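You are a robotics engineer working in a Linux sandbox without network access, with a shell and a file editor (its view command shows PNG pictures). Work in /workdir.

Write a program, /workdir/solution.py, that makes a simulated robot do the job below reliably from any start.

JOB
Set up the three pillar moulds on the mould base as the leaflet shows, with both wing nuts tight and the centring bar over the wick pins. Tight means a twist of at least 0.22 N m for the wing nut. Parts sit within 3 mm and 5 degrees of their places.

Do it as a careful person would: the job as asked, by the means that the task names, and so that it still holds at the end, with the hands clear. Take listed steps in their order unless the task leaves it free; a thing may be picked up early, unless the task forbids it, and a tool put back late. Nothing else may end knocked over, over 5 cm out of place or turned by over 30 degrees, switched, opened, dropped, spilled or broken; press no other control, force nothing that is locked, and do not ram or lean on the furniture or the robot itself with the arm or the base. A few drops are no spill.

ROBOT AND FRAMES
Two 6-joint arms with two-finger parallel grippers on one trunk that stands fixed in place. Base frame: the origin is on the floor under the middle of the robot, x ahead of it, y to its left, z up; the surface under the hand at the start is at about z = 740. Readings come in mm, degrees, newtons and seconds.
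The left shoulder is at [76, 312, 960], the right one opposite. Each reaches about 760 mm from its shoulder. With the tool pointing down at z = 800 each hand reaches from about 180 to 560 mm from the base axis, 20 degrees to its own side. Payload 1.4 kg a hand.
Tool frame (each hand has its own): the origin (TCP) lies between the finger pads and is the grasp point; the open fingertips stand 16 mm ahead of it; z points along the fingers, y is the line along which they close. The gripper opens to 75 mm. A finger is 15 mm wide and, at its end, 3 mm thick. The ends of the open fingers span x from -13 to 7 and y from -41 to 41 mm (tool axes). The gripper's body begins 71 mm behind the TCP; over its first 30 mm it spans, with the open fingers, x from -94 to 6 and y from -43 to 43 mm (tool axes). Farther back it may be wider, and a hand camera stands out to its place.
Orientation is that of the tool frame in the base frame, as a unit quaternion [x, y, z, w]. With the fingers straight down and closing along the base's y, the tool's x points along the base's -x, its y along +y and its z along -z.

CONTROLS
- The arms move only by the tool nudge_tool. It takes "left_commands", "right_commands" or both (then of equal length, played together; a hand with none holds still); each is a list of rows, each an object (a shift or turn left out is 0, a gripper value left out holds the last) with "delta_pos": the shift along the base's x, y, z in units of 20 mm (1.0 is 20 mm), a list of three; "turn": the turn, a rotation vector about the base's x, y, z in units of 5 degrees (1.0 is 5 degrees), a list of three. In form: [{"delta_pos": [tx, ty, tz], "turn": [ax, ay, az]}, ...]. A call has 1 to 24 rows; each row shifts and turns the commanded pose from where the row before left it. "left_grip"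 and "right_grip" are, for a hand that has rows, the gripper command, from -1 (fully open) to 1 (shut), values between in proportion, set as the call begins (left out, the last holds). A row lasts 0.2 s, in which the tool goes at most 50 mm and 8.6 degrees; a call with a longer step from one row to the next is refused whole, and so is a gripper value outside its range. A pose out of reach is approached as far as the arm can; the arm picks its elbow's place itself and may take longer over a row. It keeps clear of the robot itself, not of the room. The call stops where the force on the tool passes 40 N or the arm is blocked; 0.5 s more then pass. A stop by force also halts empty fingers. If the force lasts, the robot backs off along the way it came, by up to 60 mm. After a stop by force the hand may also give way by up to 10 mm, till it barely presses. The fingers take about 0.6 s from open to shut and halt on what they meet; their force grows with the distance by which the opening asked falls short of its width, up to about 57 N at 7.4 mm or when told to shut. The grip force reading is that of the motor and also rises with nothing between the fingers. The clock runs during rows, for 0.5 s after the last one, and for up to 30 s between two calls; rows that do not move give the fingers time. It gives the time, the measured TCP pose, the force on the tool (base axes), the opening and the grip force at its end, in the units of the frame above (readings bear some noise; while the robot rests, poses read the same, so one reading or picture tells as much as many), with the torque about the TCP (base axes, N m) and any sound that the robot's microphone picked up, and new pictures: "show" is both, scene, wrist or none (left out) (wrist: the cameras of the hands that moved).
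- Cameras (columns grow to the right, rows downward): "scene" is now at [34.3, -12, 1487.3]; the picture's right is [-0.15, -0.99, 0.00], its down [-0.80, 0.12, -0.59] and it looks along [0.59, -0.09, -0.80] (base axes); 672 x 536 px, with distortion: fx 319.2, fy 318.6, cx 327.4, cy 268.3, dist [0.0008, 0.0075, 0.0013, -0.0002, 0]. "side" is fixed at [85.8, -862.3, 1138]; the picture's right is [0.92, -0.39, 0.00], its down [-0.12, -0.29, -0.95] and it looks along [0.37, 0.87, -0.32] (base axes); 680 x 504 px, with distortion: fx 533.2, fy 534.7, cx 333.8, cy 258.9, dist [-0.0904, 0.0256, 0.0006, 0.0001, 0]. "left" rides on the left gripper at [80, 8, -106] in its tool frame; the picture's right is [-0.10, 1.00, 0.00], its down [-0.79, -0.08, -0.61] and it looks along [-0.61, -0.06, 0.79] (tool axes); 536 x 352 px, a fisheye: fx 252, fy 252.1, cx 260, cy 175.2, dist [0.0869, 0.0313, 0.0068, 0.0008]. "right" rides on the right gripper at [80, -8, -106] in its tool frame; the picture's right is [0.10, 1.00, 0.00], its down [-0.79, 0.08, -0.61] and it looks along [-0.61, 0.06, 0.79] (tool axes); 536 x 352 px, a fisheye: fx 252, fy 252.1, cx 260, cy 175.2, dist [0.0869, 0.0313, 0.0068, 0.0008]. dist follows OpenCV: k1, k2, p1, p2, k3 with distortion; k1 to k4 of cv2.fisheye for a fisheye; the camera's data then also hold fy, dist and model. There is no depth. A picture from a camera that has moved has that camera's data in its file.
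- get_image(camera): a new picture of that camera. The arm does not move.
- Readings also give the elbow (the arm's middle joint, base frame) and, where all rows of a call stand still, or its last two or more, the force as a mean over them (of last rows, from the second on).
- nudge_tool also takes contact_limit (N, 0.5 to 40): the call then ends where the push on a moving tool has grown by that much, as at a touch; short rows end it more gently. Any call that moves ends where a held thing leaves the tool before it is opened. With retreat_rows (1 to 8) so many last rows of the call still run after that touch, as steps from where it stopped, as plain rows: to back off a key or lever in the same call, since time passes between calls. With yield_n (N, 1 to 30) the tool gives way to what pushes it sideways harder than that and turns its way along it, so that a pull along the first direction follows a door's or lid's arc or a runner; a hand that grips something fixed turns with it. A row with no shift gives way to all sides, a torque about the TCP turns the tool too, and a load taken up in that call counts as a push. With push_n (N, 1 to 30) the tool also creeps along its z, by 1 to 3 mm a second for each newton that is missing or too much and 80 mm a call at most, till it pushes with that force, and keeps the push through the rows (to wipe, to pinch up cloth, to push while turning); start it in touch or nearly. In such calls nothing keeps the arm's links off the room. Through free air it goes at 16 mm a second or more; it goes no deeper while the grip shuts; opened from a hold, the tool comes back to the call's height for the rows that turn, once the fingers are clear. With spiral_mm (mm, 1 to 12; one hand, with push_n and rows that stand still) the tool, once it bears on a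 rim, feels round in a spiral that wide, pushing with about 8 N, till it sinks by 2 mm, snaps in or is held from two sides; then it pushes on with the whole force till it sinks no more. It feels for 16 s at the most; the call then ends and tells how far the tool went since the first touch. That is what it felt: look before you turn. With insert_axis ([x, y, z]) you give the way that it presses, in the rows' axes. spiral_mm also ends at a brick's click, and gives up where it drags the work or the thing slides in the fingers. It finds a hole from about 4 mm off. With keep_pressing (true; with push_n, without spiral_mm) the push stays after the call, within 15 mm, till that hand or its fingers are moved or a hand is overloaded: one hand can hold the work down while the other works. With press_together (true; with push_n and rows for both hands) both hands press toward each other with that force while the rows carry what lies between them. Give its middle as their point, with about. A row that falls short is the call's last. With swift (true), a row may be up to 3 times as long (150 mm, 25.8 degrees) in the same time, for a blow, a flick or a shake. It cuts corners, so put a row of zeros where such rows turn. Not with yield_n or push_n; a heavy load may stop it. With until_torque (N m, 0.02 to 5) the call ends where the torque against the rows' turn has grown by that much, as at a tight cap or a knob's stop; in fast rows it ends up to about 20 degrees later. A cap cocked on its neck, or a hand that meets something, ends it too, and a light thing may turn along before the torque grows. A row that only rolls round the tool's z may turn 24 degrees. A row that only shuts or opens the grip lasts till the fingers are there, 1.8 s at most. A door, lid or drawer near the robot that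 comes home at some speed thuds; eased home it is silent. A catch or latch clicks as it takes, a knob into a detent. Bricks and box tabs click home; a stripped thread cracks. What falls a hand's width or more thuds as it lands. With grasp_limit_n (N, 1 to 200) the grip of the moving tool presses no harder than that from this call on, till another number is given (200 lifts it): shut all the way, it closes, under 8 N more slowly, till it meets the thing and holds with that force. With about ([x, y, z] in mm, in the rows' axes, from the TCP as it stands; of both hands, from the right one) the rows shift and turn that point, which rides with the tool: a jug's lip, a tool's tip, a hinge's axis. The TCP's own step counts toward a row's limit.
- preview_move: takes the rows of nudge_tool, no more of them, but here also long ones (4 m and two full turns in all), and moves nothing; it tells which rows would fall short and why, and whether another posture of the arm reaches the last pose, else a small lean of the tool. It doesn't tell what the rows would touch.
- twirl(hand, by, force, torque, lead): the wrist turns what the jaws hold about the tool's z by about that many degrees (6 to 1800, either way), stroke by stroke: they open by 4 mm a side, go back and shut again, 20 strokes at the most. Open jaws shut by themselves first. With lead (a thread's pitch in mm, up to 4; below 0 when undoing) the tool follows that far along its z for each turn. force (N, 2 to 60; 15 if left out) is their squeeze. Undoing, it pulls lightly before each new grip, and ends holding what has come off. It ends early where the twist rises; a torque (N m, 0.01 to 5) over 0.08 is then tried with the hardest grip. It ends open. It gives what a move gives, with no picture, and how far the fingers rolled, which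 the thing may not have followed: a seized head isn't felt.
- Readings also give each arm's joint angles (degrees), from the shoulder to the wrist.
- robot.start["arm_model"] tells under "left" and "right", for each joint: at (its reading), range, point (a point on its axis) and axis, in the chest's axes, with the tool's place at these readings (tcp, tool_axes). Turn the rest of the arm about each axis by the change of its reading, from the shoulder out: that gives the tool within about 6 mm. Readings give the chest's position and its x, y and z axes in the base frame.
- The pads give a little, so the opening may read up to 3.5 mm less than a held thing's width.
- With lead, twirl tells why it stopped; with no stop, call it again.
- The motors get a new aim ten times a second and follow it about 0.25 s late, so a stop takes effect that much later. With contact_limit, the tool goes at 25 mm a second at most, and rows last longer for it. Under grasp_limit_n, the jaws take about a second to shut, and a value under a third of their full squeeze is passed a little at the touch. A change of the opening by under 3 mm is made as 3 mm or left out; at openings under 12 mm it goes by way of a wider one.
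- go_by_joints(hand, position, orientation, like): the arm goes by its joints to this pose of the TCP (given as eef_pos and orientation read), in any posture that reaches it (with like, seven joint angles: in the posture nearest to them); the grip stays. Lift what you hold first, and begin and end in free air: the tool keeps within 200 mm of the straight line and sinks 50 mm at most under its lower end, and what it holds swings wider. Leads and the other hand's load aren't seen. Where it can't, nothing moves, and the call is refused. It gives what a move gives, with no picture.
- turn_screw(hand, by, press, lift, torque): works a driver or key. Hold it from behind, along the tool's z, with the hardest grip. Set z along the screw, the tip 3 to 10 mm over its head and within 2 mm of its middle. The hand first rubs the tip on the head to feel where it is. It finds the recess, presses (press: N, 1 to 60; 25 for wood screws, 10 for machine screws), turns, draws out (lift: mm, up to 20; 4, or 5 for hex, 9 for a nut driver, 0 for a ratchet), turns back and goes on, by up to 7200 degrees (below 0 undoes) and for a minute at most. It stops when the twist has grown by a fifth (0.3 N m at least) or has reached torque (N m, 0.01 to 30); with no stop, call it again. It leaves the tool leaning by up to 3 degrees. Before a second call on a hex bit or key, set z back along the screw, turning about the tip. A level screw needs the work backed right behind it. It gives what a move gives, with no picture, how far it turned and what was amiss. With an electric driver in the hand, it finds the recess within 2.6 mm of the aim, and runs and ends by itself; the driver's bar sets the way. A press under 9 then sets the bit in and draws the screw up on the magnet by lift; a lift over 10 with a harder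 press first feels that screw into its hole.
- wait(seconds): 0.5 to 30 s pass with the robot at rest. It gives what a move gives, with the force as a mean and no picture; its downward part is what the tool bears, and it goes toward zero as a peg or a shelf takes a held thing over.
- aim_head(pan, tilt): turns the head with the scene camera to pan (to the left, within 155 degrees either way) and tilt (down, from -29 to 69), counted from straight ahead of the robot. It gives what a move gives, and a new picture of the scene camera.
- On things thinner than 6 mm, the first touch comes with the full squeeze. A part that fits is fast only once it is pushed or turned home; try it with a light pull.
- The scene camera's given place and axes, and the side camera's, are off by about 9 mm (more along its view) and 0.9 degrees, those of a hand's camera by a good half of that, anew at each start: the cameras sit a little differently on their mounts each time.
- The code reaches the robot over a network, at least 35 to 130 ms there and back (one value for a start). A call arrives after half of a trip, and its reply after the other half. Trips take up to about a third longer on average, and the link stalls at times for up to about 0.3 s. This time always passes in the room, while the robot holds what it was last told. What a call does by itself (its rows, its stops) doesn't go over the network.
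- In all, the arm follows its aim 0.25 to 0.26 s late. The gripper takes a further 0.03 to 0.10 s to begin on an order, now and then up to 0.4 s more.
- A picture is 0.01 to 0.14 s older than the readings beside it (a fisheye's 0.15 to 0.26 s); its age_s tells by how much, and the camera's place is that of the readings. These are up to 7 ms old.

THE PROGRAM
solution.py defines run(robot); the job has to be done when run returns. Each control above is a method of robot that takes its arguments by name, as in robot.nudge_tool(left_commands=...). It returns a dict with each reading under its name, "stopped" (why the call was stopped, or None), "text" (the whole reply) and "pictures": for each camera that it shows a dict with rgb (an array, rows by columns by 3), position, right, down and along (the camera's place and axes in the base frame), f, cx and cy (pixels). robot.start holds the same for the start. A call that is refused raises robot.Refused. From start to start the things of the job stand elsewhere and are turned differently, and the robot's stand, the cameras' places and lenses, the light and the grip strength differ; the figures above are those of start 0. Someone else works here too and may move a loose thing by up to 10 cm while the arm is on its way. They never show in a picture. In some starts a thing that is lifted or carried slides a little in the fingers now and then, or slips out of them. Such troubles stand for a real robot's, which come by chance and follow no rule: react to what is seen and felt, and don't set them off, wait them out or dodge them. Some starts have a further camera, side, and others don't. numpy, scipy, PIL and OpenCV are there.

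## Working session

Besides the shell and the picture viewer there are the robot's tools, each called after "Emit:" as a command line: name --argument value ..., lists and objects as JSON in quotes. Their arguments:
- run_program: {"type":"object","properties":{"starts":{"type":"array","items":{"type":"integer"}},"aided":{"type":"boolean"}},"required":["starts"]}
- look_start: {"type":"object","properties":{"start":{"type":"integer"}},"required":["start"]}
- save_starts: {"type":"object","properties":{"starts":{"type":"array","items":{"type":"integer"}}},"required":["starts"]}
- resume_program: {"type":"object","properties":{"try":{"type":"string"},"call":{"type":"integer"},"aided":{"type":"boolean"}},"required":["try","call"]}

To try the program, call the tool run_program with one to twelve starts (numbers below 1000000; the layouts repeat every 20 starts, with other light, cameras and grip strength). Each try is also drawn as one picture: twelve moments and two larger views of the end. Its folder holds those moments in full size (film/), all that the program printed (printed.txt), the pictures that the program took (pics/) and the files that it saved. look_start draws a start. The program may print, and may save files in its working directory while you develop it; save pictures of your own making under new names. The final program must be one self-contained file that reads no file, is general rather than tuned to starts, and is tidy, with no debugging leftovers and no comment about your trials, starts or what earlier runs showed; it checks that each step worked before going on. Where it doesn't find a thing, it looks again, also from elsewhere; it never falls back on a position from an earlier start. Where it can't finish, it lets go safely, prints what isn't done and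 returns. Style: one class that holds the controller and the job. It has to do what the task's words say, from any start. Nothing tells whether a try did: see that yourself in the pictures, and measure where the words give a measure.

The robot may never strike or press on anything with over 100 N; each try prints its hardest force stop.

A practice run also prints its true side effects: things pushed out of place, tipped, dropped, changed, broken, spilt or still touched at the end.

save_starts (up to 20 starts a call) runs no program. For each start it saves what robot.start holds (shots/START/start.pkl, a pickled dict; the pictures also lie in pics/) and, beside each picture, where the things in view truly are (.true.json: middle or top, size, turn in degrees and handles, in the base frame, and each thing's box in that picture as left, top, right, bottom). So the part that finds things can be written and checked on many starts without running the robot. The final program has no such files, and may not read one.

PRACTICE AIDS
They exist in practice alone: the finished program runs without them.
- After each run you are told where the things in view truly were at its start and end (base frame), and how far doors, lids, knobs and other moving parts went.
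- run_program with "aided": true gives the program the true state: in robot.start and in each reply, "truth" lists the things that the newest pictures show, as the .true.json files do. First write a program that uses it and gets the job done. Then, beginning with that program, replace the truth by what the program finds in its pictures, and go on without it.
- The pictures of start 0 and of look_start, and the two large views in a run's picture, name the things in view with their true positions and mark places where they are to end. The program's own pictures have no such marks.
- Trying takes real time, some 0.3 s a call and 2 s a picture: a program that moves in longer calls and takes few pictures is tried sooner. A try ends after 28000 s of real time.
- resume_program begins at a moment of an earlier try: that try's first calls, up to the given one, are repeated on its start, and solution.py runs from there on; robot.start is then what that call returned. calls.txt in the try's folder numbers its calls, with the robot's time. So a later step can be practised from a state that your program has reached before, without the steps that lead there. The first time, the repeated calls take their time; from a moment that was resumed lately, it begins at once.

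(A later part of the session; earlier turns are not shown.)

```bash
cd /workdir && cat runs/057_start523/printed.txt | head -30; tail -30 runs/057_start523/calls.txt | cut -c1-220; cat src/job.py
```

```text
Cannot go on: the pose is out of reach
Not done: large seal not in place, medium seal not in place, small seal not in place, large wick pin not in place, medium wick pin not in place, small wick pin not in place, large tube not in place, medium tube not in place, small tube not in place, clamp plate not in place, wing nut not in place, wing nut not in place, centring bar not in place, wing nut not tight, wing nut not tight
58 107.7 s wait
59 107.9 s get_image
60 111.9 s nudge_tool
61 113.1 s wait
62 113.2 s get_image
63 115.8 s nudge_tool
64 117.0 s wait
65 117.1 s get_image
66 120.9 s nudge_tool
67 122.1 s wait
68 122.2 s get_image
69 127.4 s nudge_tool
70 128.6 s wait
71 128.7 s get_image
72 132.2 s nudge_tool
73 133.3 s wait
74 133.5 s get_image
75 137.3 s nudge_tool
76 138.4 s wait
77 138.6 s get_image
78 142.1 s nudge_tool
79 143.3 s wait
80 143.4 s get_image
81 146.6 s nudge_tool
82 147.7 s wait
83 147.9 s get_image
84 153.4 s nudge_tool
85 154.6 s wait
86 156.1 s nudge_tool
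87 159.7 s nudge_tool
from ctl import *
#--
    def check_hold(self, arm, v):
        """See how the held part sits in the fingers."""
        held = arm.held
        lever = np.eye(6)
        lever[:3, 3:] = np.radians(np.cross(np.eye(3), held.first[:3, 3] - held.grasp.pad)).T
        doubt = lever @ np.diag(held.part.give) ** 2 @ lever.T
        tool = v.T @ inv(arm.mount)
        held.part.T = tool @ held.T
        others = [(shape, inv(tool) @ T) for shape, T in self.around(held.part, held.part.T)]
        own = Bag(**{**vars(v), 'T': arm.mount})
        found = best_of(fit([own], held.part.shape, frame(x * X) @ held.T, doubt, others, (6, 4, 3, 2, 2), held.first)
                        for x in (0, -3, 3))
        if found.score > .4:
            held.T = found.T
        held.part.T = tool @ held.T

    # Planning

    def awkwardness(self, arm, part, poses, aims, opening, rise, touch):
        """The cost of working on a part with the tool at each pose; infinite out of reach or against something.

        Poses like those that have been tried on it before cost more."""
        cost = np.full(len(poses), np.inf)
        at = np.flatnonzero((poses[:, 2, 2] < -.05) & (abs(poses[:, 2, 1]) < .6))
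        ways = np.array([poses[at], poses[at] @ frame(-BACK * Z), frame(rise * Z) @ poses[at]])
        q = joints(arm, ways)
        spare = room(arm, q).min(0)
        fine = spare > 1
        if fine.any():
            opening, there = min(75, opening), ways[0, fine]
            free = np.minimum(*(self.clearance(arm, way, opening, part, touch) for way in ways[:2, fine]))
            sight = np.linspace((there @ arm.mount)[:, :3, 3], aims[at[fine]], 30, axis=1)[:, :-3]
            way_in = np.minimum(*(self.headroom(arm, there @ frame(-back * Z), opening, part) for back in (BACK, 22)))
            worn = sum(10 * np.exp(-((gap(there, T) / 20) ** 2).sum(1)) for who, T in part.tried if who is arm)
            total = (worn + 12 / spare[fine] + 6 / (abs(free) + .5) + (q[0, fine, 5] / 150) ** 2
                     + np.interp(q[:, fine, 2].min(0), [28, 36, 48], [12, 5, 0]) + np.interp(way_in, [0, 15], [7, 0])
                     + np.interp(self.least_gap(sight, 0, part), [0, 12], [4, 0]))
            cost[at[fine]] = np.where(free > 0, total, np.inf)
        return cost

    def choices(self, part, places, rise, gape=None, grasps=None):
        """For each arm, place and grasp, how awkward the best tool pose is, and how the part is turned for it."""
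        places = np.array(places)[:, None] @ part.same
        aims = places[..., :3, 3].reshape(-1, 3) + 12 * Z

        def costs(arm, g):
            poses, opening = (places @ g.T).reshape(-1, 4, 4), g.width + (gape or g.gape)
            cost = self.awkwardness(arm, part, poses, aims, opening, rise, g.touch)
            return cost.reshape(places.shape[:2]) + g.cost / 2
        cost = np.array([[costs(arm, g) for g in grasps or part.grasps] for arm in self.arms]).swapaxes(1, 2)
        return cost.min(3), places[np.arange(len(places))[:, None], cost.argmin(3)]

    def drafts(self, part, n):
        """Tool poses drawn at random, with their pads and closing lines: pinches from any side, and grasps askew."""
        draw = self.chance
        for ends, across, width in part.pinches:
            S = part.T @ part.same[draw.integers(len(part.same), size=n)]
            skew, along, depth = draw.normal(0, .12, (n, 3)), draw.uniform(-1, 1, n), draw.uniform(5, 14.5, n)
            line = S[:, :3, :3] @ across
            y = unit(line + skew)
            z = unit(cross(y, cross(draw.normal(0, .8, (n, 3)) * [1, 1, 0] - Z, y)))
            R, pads = np.stack([cross(y, z), y, z], 2), np.outer(depth, Z) - 2 * X
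            points = np.insert(np.mean(ends, 0) + np.outer(along, np.ptp(ends, axis=0) / 2), 3, 1, axis=1)
            poses = frames((S @ points[..., None])[:, :3, 0] - (R @ pads[..., None])[..., 0], R)
            yield poses, pads, line, width, part.flat, 30 * norm(skew, axis=1) + 4 * abs(along) + depth / 2
        for g in part.grasps:
            skew = draw.normal(0, [11, 5, 8], (n // 5, 3))
            S = part.T @ part.same[draw.integers(len(part.same), size=len(skew))] @ g.T
            poses = S @ frames(g.pad, Rotation.from_rotvec(skew, degrees=True).as_matrix()) @ frame(-g.pad)
            yield poses, g.pad + 0 * skew, S[:, :3, 1], g.width, g.touch, norm(skew, axis=1) / 3 + g.cost / 2

    def improvise(self, part):
        """Rough grasps for shifting a part that the proper ones do not reach."""
        found = []
        for poses, pads, line, width, touch, own in self.drafts(part, 2500):
            for arm in self.arms:
                cost = own + np.maximum(*(self.awkwardness(arm, part, poses, poses[:, :3, 3], width + gape, 30, touch)
                                          for gape in (0, 13)))
                for i in np.argsort(cost)[:min(8, np.isfinite(cost).sum())]:
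                    twist = frame(pads[i], turn(np.degrees(np.cross(line[i] @ poses[i, :3, :3], Y)))) @ frame(-pads[i])
                    found.append((cost[i], Bag(T=inv(part.T) @ poses[i], pad=pads[i], width=width, gape=13, touch=touch,
                                               rough=True, twist=twist, cost=2 * own[i])))
        return [g for _, g in sorted(found, key=lambda pair: pair[0])[:10]]

    def rested(self, part, R, yaws, count):
        """Poses of the part, turned by R and then about the vertical, on free, level spots toward the base."""
        ends = np.array([board.T[:3, 3] for board in self.boards])
        x, y = spread(ends[:, 0].mean() + np.arange(-100, 131, 23), np.arange(ends[1, 1] - 85, ends[0, 1] + 86, 23))
        P = np.c_[x, y, self.level_under(np.c_[x, y, x])]
        P = P[(P[:, 2] <= BOARD) & (self.least_gap((P + 45 * Z)[:, None], 0, part) > 35)]
        P = P[np.argsort(norm(P - part.T[:3, 3], axis=1) + norm(P - self.base.T[:3, 3], axis=1))]
        turns = ROUND[::24 // yaws] @ resting(part, R)
        half = np.ptp(put(turns[0], corners(part)), axis=0) / 2 + 8
        patch = np.column_stack(spread(*(np.linspace(-h, h, 2 + int(h / 8)) for h in half[:2]), [15]))
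        patches = patch @ ROUND[::24 // yaws, :3, :3].swapaxes(1, 2)
        chosen, poses = [], np.zeros((0, 4, 4))
        for p in P:
            if len(chosen) < count and all(norm(p - c) > 55 for c in chosen):
                level = (self.level_under((patches + p).reshape(-1, 3)) == p[2]).reshape(yaws, -1).all(1)
                fine = level & (self.least_gap(patches + p, 0, part) > 14)
                chosen, poses = chosen + [p] * int(fine.any()), np.r_[poses, frame(p) @ turns[fine]]
        return poses

    def sweeps(self, arm, nut, T, elbow=50):
        """How far each grasp can turn a nut at T in one stroke with the elbow that bent; starts ten degrees apart."""
        way = screwed(T[:3, 3], np.arange(0, 360, 10))[:, None] @ T @ np.array([g.T for g in nut.grasps])
        q, back = joints(arm, np.array([way, way @ frame(-25 * Z)]))
        fine = (room(arm, q) > 2) & (q[..., 2] > elbow) & (room(arm, back) > 0) & (back[..., 2] > elbow - 4)
        fine &= [not g.touch for g in nut.grasps]
        for k in np.flatnonzero(fine.any(0)):
            fine[fine[:, k], k] = self.clearance(arm, way[fine[:, k], k], nut.grasps[k].width + 11, nut) > .5
        fine &= np.roll(fine, -1, 0) & (abs(np.roll(q[..., 5], -1, 0) - q[..., 5]) < 60)
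        return np.array([np.cumprod(np.roll(fine, -k, 0), 0).sum(0) for k in range(36)]) * 10

    def goals(self, part):
        """The options for bringing a part home; a pin's foot has to be in view, and a nut needs room to be turned."""
        home = self.base.T @ part.home
        if part.kind != 'nut':
            cost, poses = self.choices(part, [home], part.rise, 7)
            for i, arm in enumerate(self.arms if part.kind == 'pin' else []):
                eyes = poses[i, 0] @ [g.T for g in part.grasps] @ arm.mount
                cost[i] += np.interp(lens(arm.view, np.linalg.inv(eyes)[:, :3] @ home[:, 3])[:, 1], [8, 34], [20, 0])
            return cost, poses
        sweeps = np.array([self.sweeps(arm, part, home) for arm in self.arms])
        places = home @ frames(np.zeros(3), spin(Z, -np.arange(0, 360, 10)))
        aims = places[:, :3, 3] + 12 * Z
        cost = np.array([[self.awkwardness(arm, part, places @ g.T, aims, 50, part.rise + 4, False)
                          + 20 * (g.width < 30) for g in part.grasps] for arm in self.arms]).swapaxes(1, 2)
        cost = np.where(sweeps > 70, cost + 4 - np.minimum(sweeps, 200) / 40, np.inf)
        return cost, np.broadcast_to(places[:, None], sweeps.shape + (4, 4))

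    def plan(self, part):
        """The next move of a part: straight to its goal if that is easy, else to a spot from which it is."""
        def move(grasps, start, end, final):
            cost = start[0] + end[0]
            i, j, k = np.unravel_index(cost.argmin(), cost.shape)
            return Bag(cost=cost.min(), arm=self.arms[i], grasp=grasps[k], final=final,
                       start=start[1][i, 0, k], end=end[1][i, j, k])
        start = self.choices(part, [part.T], 30)
        lying = part.T[2, 2] < .8 if part.kind == 'nut' else abs(part.T[2, 2]) < .8
        final = not (lying and part.kind == 'nut')
        if final:
            goal = self.goals(part)
        else:
            goals = np.concatenate([self.rested(part, turn(X * lean), 12, 8) for lean in (24, 31, 37)])
            cost, poses = self.choices(part, goals, 30)
            goal = cost + np.interp(goals[:, 2, 2], [.8, .91], [6, 0])[:, None], poses
        moves = [move(part.grasps, start, goal, final)]
        stops = np.zeros((0, 4, 4))
        if moves[0].cost > (9 if final else 22):
            if final and part.kind != 'pin':
                stops = self.rested(part, np.eye(3), 24 if len(part.same) < 24 else 1, 16)
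            if lying:
                stops = np.r_[stops, self.rested(part, turn(X * part.leans[-1]), 12, 8)]
        if len(stops):
            cost, poses = self.choices(part, stops, 30)
            onward = (cost + goal[0].min(1, keepdims=True)).min((0, 2))[:, None] + 1
            moves.append(move(part.grasps, start, (cost + onward, poses), False))
            rough = self.improvise(part) if min(m.cost for m in moves) > (20 if part.kind == 'seal' else 35) else []
            if rough:
                start = self.choices(part, [part.T], 30, grasps=rough)
                for places, later in (stops, onward - 15), (self.rested(part, part.T[:3, :3], 12, 6), 40):
                    if len(places):
                        cost, poses = self.choices(part, places, 30, grasps=rough)
                        cost[:, norm((places - part.T)[:, :2, 3], axis=1) < 30] += 30
                        moves.append(move(rough, start, (cost + later, poses), False))
        best = min(moves, key=lambda m: m.cost)
        if best.cost == np.inf:
            raise Setback('no grasp is in reach')
        return best

    # Handling

    def take(self, arm, part, g, force):
        """Move in on a part from behind the grasp and shut the fingers on it."""
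        before = arm.opening

        def give_up(why):
            self.grip(arm, before)
            self.back_off(arm)
            raise Setback(why)
        for back in (22, 8, 0):
            goal = part.T @ g.T @ frame(-back * Z)
            self.line(arm, goal)
            if (inv(self.pose(arm)) @ goal)[2, 3] > 4.5 and self.now[arm.side + '_force'] @ goal[:3, 2] < -8:
                give_up('something is in the way')
        self.settle(arm, part.T @ g.T, .8, 2, g.pad)
        if g.touch:
            self.line(arm, frame(-2 * Z) @ part.T @ g.T, touch=True)
        width = self.grip(arm, 0, force)
        least, most = g.width * (.3 if g.rough else 1) - 5, g.width + (8 if g.rough else 3 if force < 200 else .5)
        if not max(least, 1) < width < most:
            give_up('the fingers did not close on it')
        miss = gap(inv(self.pose(arm)) @ part.T @ g.T, frame())
        first = moved(frame(), miss * [1, 0, 1, 0, 1, 0]) @ g.twist @ inv(g.T)
        arm.held = Bag(part=part, T=first, first=first, grasp=g, width=width, origin=part.T)

    def pick(self, move, part):
        """Lift a part after a last look, which tells more across the line of sight than along it."""
        arm, g = self.make_way(move.arm), move.grasp
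        seen, part.T = part.T, move.start
        part.tried.append((arm, part.T @ g.T))
        self.grip(arm, min(75, g.width + g.gape))
        self.travel(arm, part.T @ g.T @ frame(-BACK * Z))
        v = self.look(arm, part.T[:3, 3])
        found = self.refit(part, [v], 14, [4, 4, .7, .5, .5, 2])
        if found.score < .35 or self.slid(part, [v], found) is not found:
            part.misses += 1
            if part.misses % 4 == 0:
                self.disbelieve(part, seen)
            raise Setback('it is not where it was')
        depth = unit((part.T - v.T)[:3, 3] * [1, 1, 0])
        part.T = frame(-.7 * depth * np.clip((found.T - part.T)[:3, 3] @ depth, -3, 3)) @ found.T
        self.take(arm, part, g, part.force)
        self.line(arm, frame(30 * Z) @ self.pose(arm), 6)

    def release(self, arm, back=BACK):
        """Let go of the held part and draw the hand back."""
        held, arm.held = arm.held, None
        held.part.T = self.pose(arm) @ held.T
        opening = max(held.width, held.grasp.width - 1) + (7 if held.part.kind == 'plate' else 11)
        self.grip(arm, np.clip(opening, 14, 75))
        self.back_off(arm, back)

    def lower(self, arm, T, end=-1.):
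        """Lower the held part toward a pose till it is there or bears on something."""
        stalls = 0
        while self.height(arm, T) > end and stalls < 2:
            before = self.height(arm, T)
            self.line(arm, frame(Z * min(before - 3.5, before * .4)) @ T @ inv(arm.held.T), 3, touch=True)
            stalls = stalls + 1 if before - self.height(arm, T) < 1 else 0

    def press(self, arm, T, force, shake):
< truncated lines 269-310 >
..., 4, arm.held.T[:3, 3])

    def height(self, arm, T):
        """How far the held part is over a pose."""
        return (self.pose(arm) @ arm.held.T - T)[2, 3]

    def anchor(self, arm, thing, views, reach, doubt):
        """Let a thing whose place is known show where the hand is; gives the fit."""
        found = self.refit(thing, views, reach, doubt)
        if found.score > .45:
            shift = frame(thing.T[:3, 3] - found.T[:3, 3])
            arm.foot = shift @ arm.foot
            for v in views:
                v.T = shift @ v.T
        return found

    def take_aim(self, arm, T, again=False):
        """See where the held part and its place are from the hand; a pin that is drawn back may lift its seal."""
        part = arm.held.part
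        v = self.look(arm, T[:3, 3])
        if part.kind == 'tube' or (part.kind == 'pin' and not again):
            seal = min(self.seals, key=lambda s: norm(s.T[:3, 3] - T[:3, 3]))
            found = self.anchor(arm, seal, [v], 4, [1.5, 1.5, .2, .2, .2, .2])
            if v.placed and found.seen > 50 and found.score < .15:
                seal.seated = False
                raise LookupError(f'the {seal.name} has left its place')
        if part.kind != 'pin':
            self.check_hold(arm, v)

    def thread(self, arm, T):
        """Turn the held nut onto its stud, and try it with a light pull."""
        held = arm.held
        self.lower(arm, T, -4)
        down = frame(self.height(arm, T) * Z) @ T @ inv(held.T)
        self.bear(arm, down, held.T[:3, 3], -3 * Z)
        way = screwed(T[:3, 3], np.arange(5, 61, 5)) @ down
        self.follow(arm, way, touch=True)
        before = self.height(arm, T)
        self.bear(arm, way[-1], held.T[:3, 3], 5 * Z)
        caught = self.height(arm, T) < min(before + 3.5, 3.5)
        self.relax(arm)
        return caught

    def push_home(self, arm, T):
        """Lower the held part into its place and press it home; one that goes in askew is righted and pressed again.

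        A tube that is in already is not shaken, as it could prise its seal up."""
        part = arm.held.part
        self.lower(arm, T)
        for _ in range(3):
            self.press(arm, T, part.push, part.shake * (part.kind != 'tube' or self.height(arm, T) > 2))
            self.look(arm, T[:3, 3])
            miss = gap(self.pose(arm) @ arm.held.T, T)
            if miss[2] > part.mouth / 3 + 2.5 or norm(miss[:2]) < 4:
                return miss[2] <= part.mouth / 3 + 2.5
            self.hover(arm, T, miss[2] + 1)
        return False

    def seat(self, arm, T):
        """Bring the held part home, feeling about for its place if it does not go in at once."""
        held, part = arm.held, arm.held.part
        above = frame((part.rise + 8) * Z) @ T
        if part.kind == 'pin':
            self.travel(arm, self.plain_spot(arm, above @ inv(held.T)), 15)
            self.check_hold(arm, self.snap(arm))
        self.travel(arm, above @ inv(held.T), 15)
        self.hover(arm, T, part.rise + 4)
        self.take_aim(arm, T)
        across = unit((T @ inv(held.T))[:3, 1] * [1, 1, 0])
        pattern = ASIDE[1:6] * 1.4 if part.kind == 'nut' else ASIDE
        for again, aside in enumerate(pattern @ [np.cross(across, Z), across]):
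            self.hover(arm, T, part.mouth + 4)
            self.take_aim(arm, T, again)
            self.hover(arm, frame(aside) @ T, part.mouth + 2.5)
            if (self.thread if part.kind == 'nut' else self.push_home)(arm, frame(aside) @ T):
                break
        else:
            self.hover(arm, T, part.rise + 8)
            raise Setback('it does not go into its place')
        self.release(arm, 25 if part.kind == 'nut' else BACK)
        part.T = frame(T[:3, 3], part.T[:3, :3]) if part.kind == 'nut' else T
        found = self.refit(part, [self.look(arm, T[:3, 3])], 6, [2, 2, 1, 2, 2, 2])
        miss, least = abs(gap(found.T, part.T)), .3 if part.kind in ('pin', 'nut') else .5
        part.seated = found.score > least and miss[:3].max() < 5 and miss[3:5].max() < 6
        if not part.seated:
            part.T = found.T
            raise Setback('it does not sit in its place')

    def install(self, part):
        """Take a part one move nearer to its place."""
        self.locate(part)
        self.inspect(part)
        home = self.base.T @ part.home
        miss = (part.T - home)[:3, 3]
        there = norm(miss[:2]) < (7 if part.kind == 'nut' else 2.2) and -10 < miss[2] < 2.2 and part.T[2, 2] > .996
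        if there and part is not self.bar:
            part.seated = True
            part.T = frame(home[:3, 3] + miss[2] * Z, heading(part.T)) if part.kind == 'nut' else home
            return
        move = self.plan(part)
        self.pick(move, part)
        part.tried += [(move.arm, move.end @ move.grasp.T)] * move.final
        (self.set_down if not move.final else self.seat_bar if part is self.bar else self.seat)(move.arm, move.end)

    def wind(self, arm, sweep):
        """Turn the held nut by so many degrees, or till it is tight; gives whether it is."""
        def turned(degrees):
            return screwed((self.pose(arm) @ arm.held.T)[:3, 3], degrees) @ self.pose(arm)
        twists = [0]
        if 'torque' in (self.follow(arm, turned(np.arange(5, sweep + 1, 5)), until_torque=.25) or ''):
            while len(twists) < 6 and max(twists) - .08 < twists[-1] <= TIGHT and joints(arm, turned(4))[2] > 42:
                self.follow(arm, turned([2, 4]), touch=True)
                twists.append(self.now[arm.side + '_ft_torque'][2])
            self.relax(arm)
        return twists[-1] > TIGHT

    def stroke(self, nut):
        """Turn a nut on as far as a wrist goes; gives whether it is tight."""
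        for elbow in (50, 42, 34):
            sweeps = np.array([self.sweeps(arm, nut, nut.T, elbow)[::18] for arm in self.arms])
            if sweeps.any():
                break
        else:
            raise Setback('no grasp is in reach')
        worth = np.minimum(sweeps, 200) / [1 + g.cost / 15 for g in nut.grasps]
        worth /= np.reshape([1 + norm((self.pose(arm) - nut.T)[:3, 3]) / 900 for arm in self.arms], (2, 1, 1))
        i, j, k = np.unravel_index(worth.argmax(), worth.shape)
        arm, g, nut.T = self.make_way(self.arms[i]), nut.grasps[k], nut.T @ nut.same[j]
        if not 9 < arm.opening - g.width < 13:
            self.line(arm, frame(12 * Z) @ self.pose(arm))
            self.grip(arm, g.width + 11)
        self.travel(arm, nut.T @ g.T @ frame(-25 * Z), 8)
        found = self.anchor(arm, nut, [self.look(arm, nut.T[:3, 3])], 6, [2, 2, .5, .3, .3, 8])
        if found.score > .45:
            nut.T = frame(nut.T[:3, 3], heading(found.T))
        self.take(arm, nut, g, 200)
        start, before = self.pose(arm), nut.T
        try:
            return self.wind(arm, min(sweeps[i, j, k], 220))
        finally:
            arm.held = None
            nut.T = screwed(before[:3, 3], (10 - angle(Z, start[:3, 1], self.pose(arm)[:3, 1])) % 360 - 10) @ before
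            self.grip(arm, g.width + 10)
            self.back_off(arm, 25)

    def review(self, nut):
        """See whether a nut is still on its stud, and how it is turned there."""
        views, fits = self.two_views(nut.T[:3, 3] + 10 * Z, nut), []
        stud = (self.base.T @ nut.home)[:2, 3]
        for nut.T in frame([*stud, nut.T[2, 3]]) @ ROUND[:12]:
            fits.append(self.refit(nut, views, 6, [2, 2, 2, .3, .3, 8], .5))
        found = best_of(fits)
        nut.T = frame([*stud, found.T[2, 3]], heading(found.T))
        nut.seated = found.score > .4 or not all(v.placed for v in views)

    def tighten(self, nut):
        """Screw a nut down; after a setback it has to be seen on its stud again."""
        if not nut.seated:
            return self.install(nut)
        try:
            nut.tight = any(self.stroke(nut) for _ in range(40))
        except Setback:
            self.review(nut)
            raise

    def tips(self, views):
        """Where the views show the tips of the pins, which lean in their holes."""
        found = []
        for pin in self.pins:
            top = frame(put(pin.T, 126 * Z))
            others = self.around(pin, top)
            reach = 10 * views[-1].f[0] / norm((top - views[-1].T)[:3, 3])
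            T = slide(views, PIN_TIP, top, reach, others, level=True)
            found.append(fit(views, PIN_TIP, T, [3, 3, 2, 2, 2, 1], others, (3, 2, 2), slack=.3).T[:3, 3])
        return np.array(found)

    def lookout(self, arm, T, side):
        """A pose with the held bar beside its place, in which the camera sees the pins' tips past the fingers."""
        shifts = np.column_stack(spread(range(-45, 46, 15), [55 * side, 70 * side], [0]))
        poses = carried(arm, np.array([self.raised(arm, T @ frame(s) @ inv(arm.held.T), 42, 6) for s in shifts]))
        tips = np.array([put(inv(pose @ arm.mount) @ T, HOLES + 23 * Z) for pose in poses])
        margins = cv2.distanceTransform(np.pad(1 - self.blind(arm)[1:-1, 1:-1], 1), cv2.DIST_L2, 3)
        worth = np.minimum(sample(margins, lens(arm.view, tips)).min(1), 15) - norm(shifts, axis=1) / 10
        return poses[np.argmax(worth + np.minimum(self.clearance(arm, poses), 12) * 3)]

    def slip_on(self, arm, T):
        """Slip the held bar over the pins at a slant, one by one, each following it to the next one's tip."""
        held, views = arm.held, []
        for side in (-1, 1):
            self.travel(arm, self.lookout(arm, T, side), 10)
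            views.append(self.snap(arm) if views else self.look(arm, T[:3, 3]))
            self.check_hold(arm, views[-1])
        self.anchor(arm, self.plate, views, 6, [3, 3, 3, .3, .3, .3])
        tips = put(inv(T), self.tips(views))
        tips = tips[np.argsort(-tips[:, 0])]
        tips[:, 2] = tips[:, 2].mean()
        stages = [(pin, depth, 5) for pin in range(3) for depth in (-2.2, -2, 3)] + [(2, 8, 2.5), (2, 13, 0)]
        for pin, depth, slant in [(0, -12, 5), *stages]:
            goal = T @ frame(tips[pin] - depth * Z, turn(slant * Y)) @ frame(-HOLES[pin])
            for again in False, True:
                self.line(arm, goal @ inv(held.T), 3, touch=True)
                if depth < 0 or (put(self.pose(arm) @ held.T, HOLES) - put(goal, HOLES))[:, 2].max() < 2.8:
                    break
                if again or self.now[arm.side + '_force'][2] > 2:
                    return False
        self.lay_bar(arm, T)
        self.check_hold(arm, self.snap(arm))
        return abs(put(inv(T) @ self.bar.T, HOLES)[:, 2]).max() < 6

    def lay_bar(self, arm, T):
        self.hover(arm, T, 3)
        self.lower(arm, T)
        self.relax(arm)

    def see_bar(self, T):
        """See how the bar lies on the plate; gives how far its holes are from their places."""
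        bar, arm = self.bar, self.nearest(T[:3, 3])
        views = self.two_views(T[:3, 3], bar)
        for v in views:
            self.anchor(arm, self.plate, [v], 4, [2, 2, 2, .3, .3, .3])
        bar.T = T
        found, flat = (self.refit(bar, views, 12, [4, 4, loose, loose, loose, 3], .3) for loose in (3, .2))
        if flat.score < max(.4, found.score - .1):
            bar.T = found.T
            raise Setback('it does not lie flat')
        bar.T = flat.T
        return norm(put(inv(T) @ bar.T, HOLES) - HOLES, axis=1).max()

    def seat_bar(self, arm, T):
        """Put the held bar over the pins and shift it to the middle, aiming past that if it keeps falling short."""
        bar, g, aim = self.bar, arm.held.grasp, T
        for _ in range(5):
            if self.slip_on(arm, T):
                break
            self.relax(arm)
            self.line(arm, frame(32 * Z) @ self.pose(arm), 4)
        else:
            raise Setback('it does not go over the pins')
        self.release(arm)
        for shifts in range(7):
            bar.seated = self.see_bar(T) < 1.6 + .2 * shifts
            if bar.seated:
                return
            if shifts:
                aim = moved(aim, np.clip(gap(T, bar.T), -2.5, 2.5) * [.6, .6, 0, 0, 0, .6])
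            self.grip(self.make_way(arm), g.width + g.gape)
            self.travel(arm, bar.T @ g.T @ frame(-BACK * Z))
            self.anchor(arm, bar, [self.look(arm, T[:3, 3])], 6, [2, 2, 2, .3, .3, 1])
            self.take(arm, bar, g, bar.force)
            self.lay_bar(arm, aim)
            self.release(arm)
        raise Setback('it does not sit in its place')

    # The job

    def refuge(self, arm):
        """Where to put the held part down: where it came from, or on a free spot if that was on the base."""
        held, part, g = arm.held, arm.held.part, arm.held.grasp
        if part.kind == 'pin' or self.level_under(held.origin[None, :3, 3])[0] < BOARD + 10:
            return held.origin
        spots, arm.held = np.r_[[held.origin], self.rested(part, held.origin[:3, :3], 12, 8)], None
        cost = self.awkwardness(arm, part, spots @ inv(held.T), spots[:, :3, 3], g.width + g.gape, 30, g.touch)
        arm.held, cost[0] = held, 1e3
        return spots[cost.argmin()]

    def empty_hands(self):
        for arm in self.arms:
            if arm.held:
                self.set_down(arm, self.refuge(arm))

    def persist(self, part, step, done):
        """Repeat a step till it has worked, putting back what is in hand after each setback."""
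        for _ in range(16):
            if done():
                return
            try:
                self.empty_hands()
                step(part)
            except (Setback, ValueError, self.robot.Refused) as trouble:
                print(f'{part.name}: {trouble}')
        if not done():
            raise LookupError(f'the {part.name} could not be set up')

    def get_ready(self):
        self.fold(self.left)
        for arm in self.arms:
            self.park(arm)
        self.find_bench()
        self.calibrate()

    def assemble(self):
        """Put the parts in place in the leaflet's order; the nuts are tightened before the bar goes on."""
        for part in self.parts:
            self.persist(part, self.install, lambda: part.seated)
            if part is self.nuts[-1]:
                for nut in self.nuts:
                    self.persist(nut, self.tighten, lambda: nut.tight)

    def withdraw(self):
        self.empty_hands()
        for arm in self.arms:
            self.park(arm)

    def run(self):
        for steps in (self.get_ready, self.assemble), (self.withdraw,):
            try:
                for step in steps:
                    step()
            except (Setback, LookupError, ValueError, self.robot.Refused) as trouble:
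                print('Cannot go on:', trouble)
        undone = [f'{p.name} not in place' for p in self.parts if not p.seated]
        undone += ['wing nut not tight' for nut in self.nuts if not nut.tight]
        print('Not done: ' + ', '.join(undone) if undone else 'The moulds are set up.')


def run(robot):
    Moulds(robot).run()
```

View /workdir/runs/057_start523/film.png

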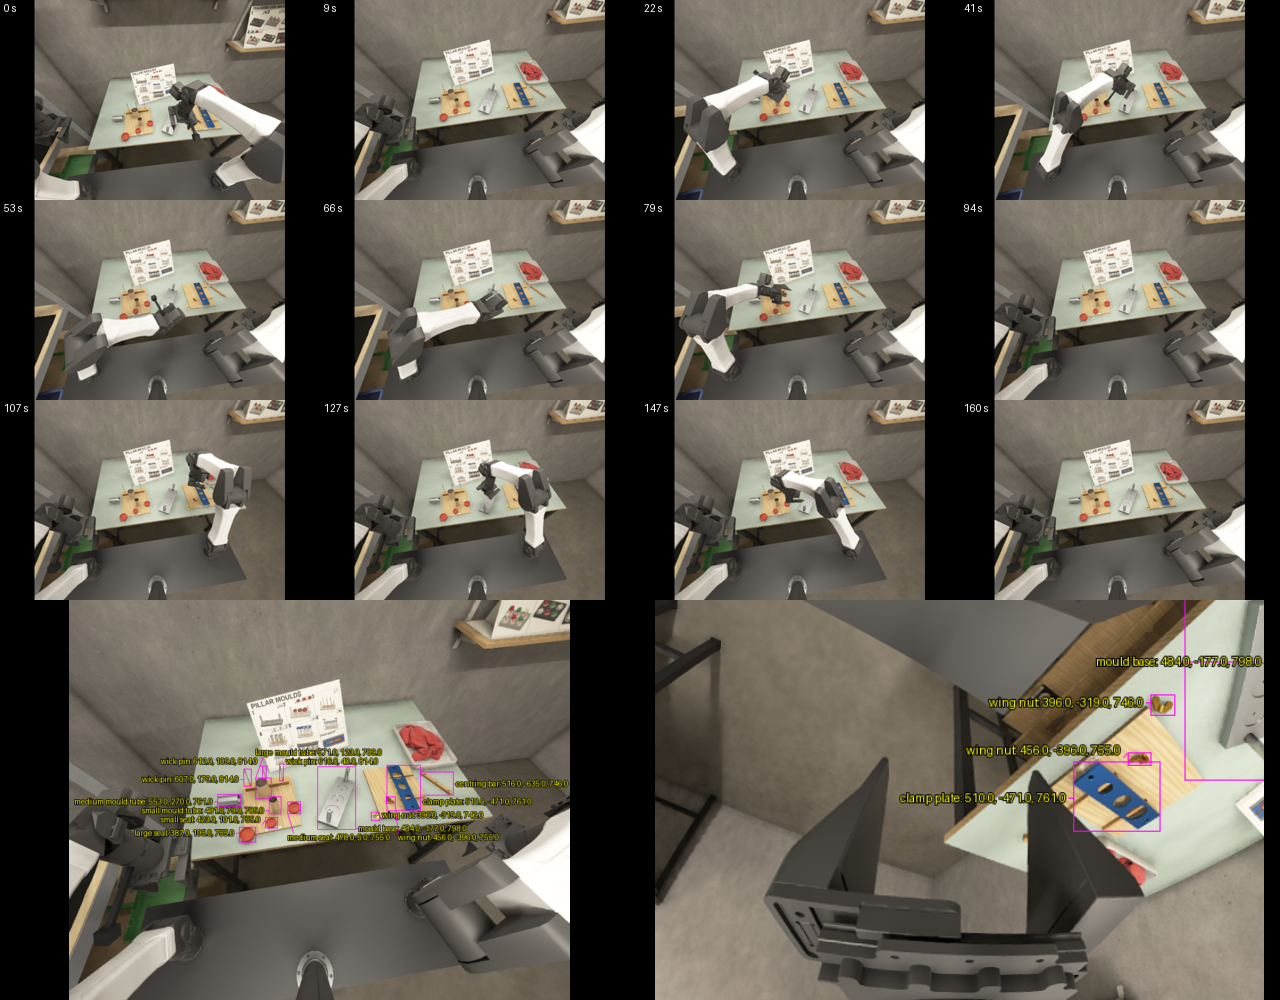

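```bash
cd /workdir && cat src/find.py
```

```text
from ctl import *
#--
    # Finding

    def level_under(self, P):
        """The height of the table, board, base or seated plate under the points."""
        z = np.full(len(P), TABLE)
        for mark in self.landmarks + [self.plate] * bool(self.plate.seated):
            if mark.T is not None:
                Q = put(inv(mark.T), P)
                for b in mark.blocks[mark.blocks[:, 6] == 0]:
                    z[(abs(Q[:, :2] - b[:2]) < b[3:5]).all(1)] = (mark.T[2, 3] if mark.grasps else TABLE) + b[2] + b[5]
        return z

    def laid(self, part, T):
        """The nearest pose in which the part rests flat, and whether it then lies wholly on one level."""
        if part.kind == 'pin' and abs(T[2, 2]) > .8:
            return frame([*T[:2, 3], BOARD + 2], T[:3, :3]), True
        if part.kind == 'tube' and T[2, 2] < -.7:
            T = T @ part.same[-1]
        lean = min(part.leans, key=lambda a: abs(np.degrees(np.arccos(T[2, 2])) - a))
        way = np.cross(Z, T[:3, 2]) if lean else T[:3, 0]
        if lean and part.kind == 'nut':
            way = T[:3, 0] * np.sign(T[:3, 0] @ way)
        flat = frame(R=spin(Z, angle(Z, X, way))) @ resting(part, turn(X * lean))
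        flat = frame((middle_of(part, T) - middle_of(part, flat)) * [1, 1, 0]) @ flat
        levels = self.level_under(put(flat, np.concatenate([s.edges[:, :3] for s in part.shape])))
        return frame(Z * levels.max()) @ flat, np.ptp(levels) < 1

    def tumble(self, part, middle, views):
        """Find how a nut lies, by trying all ways against the spans of its silhouettes."""
        ways, sightings = unit(ring(1, 0, n=16))[:, :2].T, []
        for v in views:
            brass = v.channels[..., 4] > 120 * BRASSY
            _, labels, _, centres = cv2.connectedComponentsWithStats(brass.astype(np.uint8))
            scale = v.f[0] / norm(v.T[:3, 3] - middle)
            near = norm(centres - pixel(v, middle), axis=1) < 20 * scale
            uv = np.argwhere(np.isin(labels, 1 + np.flatnonzero(near[1:])))[:, ::-1]
            if len(uv) > 60 * scale ** 2:
                sightings.append((v, (uv @ ways).max(0) + .5))
        if len(sightings) < 2:
            return Bag(T=frame(middle), score=0., seen=0.)
        across = [np.eye(3) - np.outer(*[ray(v, ways @ span / 8)] * 2) for v, span in sightings]
        middle = np.linalg.solve(sum(across) + np.eye(3) / 1e3,
                                 sum(a @ v.T[:3, 3] for a, (v, _) in zip(across, sightings)) + middle / 1e3)
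        R = Rotation.random(4000, random_state=1).as_matrix()
        points = np.concatenate([s.points[::1 + len(s.points) // 20] for s in part.shape])
        centre = points[(points @ R[:, 0].T).argmax(0)].mean(0)
        points = (points - centre) @ R.swapaxes(1, 2) + middle
        misses = [(pixel(v, points) @ ways).max(1) - span for v, span in sightings]
        cost = sum(((m - m @ ways.T @ ways / 8) ** 2).mean(1) for m in misses)
        guesses = [frame(middle, R[i]) @ frame(-centre) for i in np.argsort(cost)[:8]]
        return best_of(fit(views, part.shape, T, [3] * 3 + [15] * 3, (), (4, 3, 3, 2, 2), slack=.5) for T in guesses)

    def candidate(self, thing, T, views):
        """Fit a thing whose footprint has been seen at T."""
        if thing.kind == 'nut':
            return self.tumble(thing, T[:3, 3] + (BOARD + 4) * Z, views)
        T = frame(TABLE * Z) @ T
        if not thing.grasps:
            f = fit(views, thing.shape, slide(views, thing.shape, T, 12), [20, 20, 10, 1, 1, 4], (), (6, 5, 3, 2, 2), T)
            f.T = frame(at_height(views[0], pixel(views[0], f.T[:3, 3]), TABLE), heading(f.T))
            return f
        T[2, 3] += self.level_under(middle_of(thing, T)[None])[0] - TABLE + 9 * (thing.kind == 'plate')
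        others = self.around(thing, T)
        guesses = [slide(views, thing.shape, S, 12, others, turns=(-8, 0, 8), level=True)
                   for S in ([T, T @ ROUND[12]] if thing.kind == 'plate' else [T])]
        return best_of(fit(views, thing.shape, S, [4, 4, 4, 6, 6, 6], others, (4, 3, 3, 2, 2), slack=.7)
                       for S in guesses)

    def search(self, things, views, zone):
        """Find things of one kind in a zone of the table, by their footprints first and then by their edges."""
        found, first = [], things[0]
        for known in self.things:
            may_bear = known is self.base and first.kind in ('seal', 'nut', 'plate')
            if known.T is not None and first.grasps and not may_bear:
                zone = zone & (distance(known, np.insert(GROUND, 2, BOARD + 10, axis=2)) > 0)
        for k, (_, height, tint, _) in enumerate(first.looks):
            field = chart(views, TABLE + 4 + height, tint)
            for thing in things[:1] if first.kind in ('nut', 'pin') else things:
                lean, _, _, yaws = thing.looks[k]
                rest = resting(thing, turn(X * lean)) if thing.footprint is None else frame()
                footprint = put(rest, corners(thing))[:, :2] if thing.footprint is None else np.array(thing.footprint)
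                for likeness, T in matches(field, footprint, yaws, zone, len(things) + thing.rivals):
                    f = self.candidate(thing, T @ rest, views)
                    f.worth = f.score * min(1, f.seen / thing.enough) + .15 * min(likeness, 1.4)
                    found += [(f, t) for t in things if t.name == thing.name or t.kind == 'pin']
        for f, thing in sorted(found, key=lambda pair: -pair[0].worth):
            middle = middle_of(thing, f.T)[None]
            taken = any(t.T is not None and distance(t, middle)[0] < (0 if t.kind == 'board' else 4)
                        for t in self.things if t.kind != 'board' or t.kind != thing.kind)
            phantom = any(norm(f.T[:3, 3] - p) < 12 for p in thing.phantoms)
            if thing.T is None and f.worth > thing.sure and not taken and not phantom:
                thing.T = f.T

    def find_bench(self):
        """Find the base, the boards and what stands behind them with the head's camera."""
        x, y = np.moveaxis(GROUND, 2, 0)
        for pan, tilt in (-8, 58), (-25, 52), (12, 52), (-8, 45):
            self.call('aim_head', pan=pan, tilt=tilt)
            picture = self.now['pictures']['scene']
            views = [make_view(picture, colour_cast(picture))]
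            if self.base.T is None:
                self.search([self.base], views, x < 700)
            if self.base.T is not None:
                ahead, left = self.base.T[:2, 3]
                zones = y > left + 100, y < left - 100, x > ahead + 90, x > ahead + 90
                for thing, zone in zip(self.boards + self.furniture, zones):
                    if thing.T is None:
                        self.search([thing], views, zone)
            if all(t.T is not None for t in self.landmarks + self.furniture):
                break
        if any(t.T is None for t in self.landmarks):
            raise Setback('the base and the boards are not all in sight')
        self.shelf.T = frame(self.boards[0].T[:3, 3])
        self.rack_pins()

    def rack_pins(self):
        """Expect the loose pins in the rack on the seal board."""
        for pin, y in zip(self.pins, self.slots):
            if not pin.seated:
                pin.T = self.boards[0].T @ frame([91.5, y, 11])

    def miss_moved(self, views, skip=None):
        """Forget the loose parts that the views should show and do not."""
        for part in self.parts:
            if part.T is not None and not part.seated and part is not skip:
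                others = self.around(part, part.T)
                found = fit(views, part.shape, part.T, [4, 4, 3, 8, 8, 8], others, (6, 4, 3, 2, 2), slack=1)
                if found.seen > 200 and found.score < .25:
                    part.T, self.changed = None, True

    def survey(self, afresh):
        """Look over the table from above and find the loose parts; afresh, from new sides and trusting nothing."""
        self.floor, views = TALL, []
        middles = [mark.T[:3, 3] + afresh * self.chance.uniform(-70, 70, 3) * [1, 1, 0]
                   for mark in self.boards + [self.base] * afresh]
        for part in self.parts:
            if afresh and not part.seated:
                part.T = None
        self.rack_pins()
        for middle in middles:
            arm = self.nearest(middle)
            for i, T in enumerate(self.outlooks(arm, middle, 5)):
                self.travel(arm, T, 35)
                views.append(self.look(arm, middle, 12 if i else 6))
        for thing in self.furniture:
            if thing.T is not None:
                T = slide(views, thing.shape, thing.T, 24, turns=(-4, -2, 0, 2, 4), level=True)
                found = fit(views, thing.shape, T, [9, 9, .3, .2, .2, 3], reaches=(6, 4, 3, 2), slack=2)
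                thing.T = found.T if found.score > .8 * thing.sure else thing.T
        self.miss_moved(views)
        zone = np.min([norm(GROUND - middle[:2], axis=2) for middle in middles], 0) < 350
        for kind in ('plate', 'seal', 'nut', 'tube', 'bar', 'pin'):
            lost = [p for p in self.parts if p.kind == kind and p.T is None]
            if lost:
                self.search(lost, views, zone)
        self.floor, self.changed = TABLE, False

    def locate(self, part):
        """Make sure that the part's place is known, and that of the others after a change."""
        for again in range(4):
            if part.T is None or self.changed:
                self.survey(again > 0 or len(part.phantoms) > 1)
            if part.T is None:
                part.phantoms = []
        if part.T is None:
            raise LookupError(f'the {part.name} is nowhere to be seen')

    def disbelieve(self, part, T):
        """Forget where the part is, and do not take what shows at T for it again."""
        part.T, part.phantoms = None, [*part.phantoms, T[:3, 3]]

    def two_views(self, middle, skip=None):
        """Close views of a point from two sides."""
        arm = self.nearest(middle)
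        poses = self.vantages(arm, middle, (80, 110, 140), 20)
        if not len(poses):
            raise Setback('it lies out of reach')
        eyes = (poses @ arm.mount)[:, :3, 3]
        sights = unit(eyes - middle)
        lines, n = np.linspace(eyes, middle + 0 * eyes, 30, axis=1)[:, :-3], len(poses)
        cost = np.interp(self.least_gap(lines, 0, skip), [0, 20], [2, 0])
        cost += np.arange(n) / n + norm(eyes - middle, axis=1) / 200 + self.chance.uniform(0, .2, n)
        views = []
        for i in cost.argmin(), (cost + 5 * np.maximum(sights @ sights[cost.argmin()], .6)).argmin():
            self.travel(arm, poses[i])
            views.append(self.look(arm, middle, 12 if views else 5))
        return views

    def slid(self, part, views, found):
        """The better fit, if there is one, of a long part that has been slid along itself, which few edges show."""
        length = max((found.T[:3, :3] * np.ptp(corners(part), axis=0)).T * [1, 1, 0], key=norm)
        if norm(length) < 70:
            return found
        others = self.around(part, found.T)
        rival = max((fit(views, part.shape, frame(s * unit(length)) @ found.T, [3] * 6, others, (5, 3, 2), slack=.5)
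                     for s in range(-104, 105, 6) if abs(s) > 7), key=lambda f: (f.score - .4) * f.seen)
        better = (rival.score - .4) * rival.seen > max(found.score - .3, .1) * found.seen
        return rival if better and norm((rival.T - found.T)[:3, 3]) > 12 else found

    def inspect(self, part):
        """Look at a loose part from two sides and find how it lies."""
        views = self.two_views(middle_of(part, part.T), part)
        first, middle = part.T, middle_of(part, part.T)
        fits = [self.tumble(part, middle, views)] if part.kind == 'nut' else []
        for part.T in self.laid(part, first)[0], first:
            fits.append(self.refit(part, views, 12, [6, 6, 3, 8, 8, 8], .5))
        if max(f.score for f in fits) < .5:
            part.T = slide(views, part.shape, first, 45, self.around(part, first), turns=range(-15, 16, 5), level=True)
            fits.append(self.refit(part, views, 6, [6, 6, 3, 8, 8, 8], .5))
        found = self.slid(part, views, best_of(fits))
        T, even = self.laid(part, found.T)
        flat = fit(views, part.shape, T, [4, 4, .5, .4, .4, 6], self.around(part, T), (5, 4, 3, 2, 2), slack=.7)
        part.T = flat.T if flat.score > found.score - (.15 if even else .02) else found.T
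        self.miss_moved(views, part)
        if max(flat.score, found.score) < .35:
            self.disbelieve(part, first)
        if part.T is None or self.changed:
            raise Setback('things are not where they were')
```

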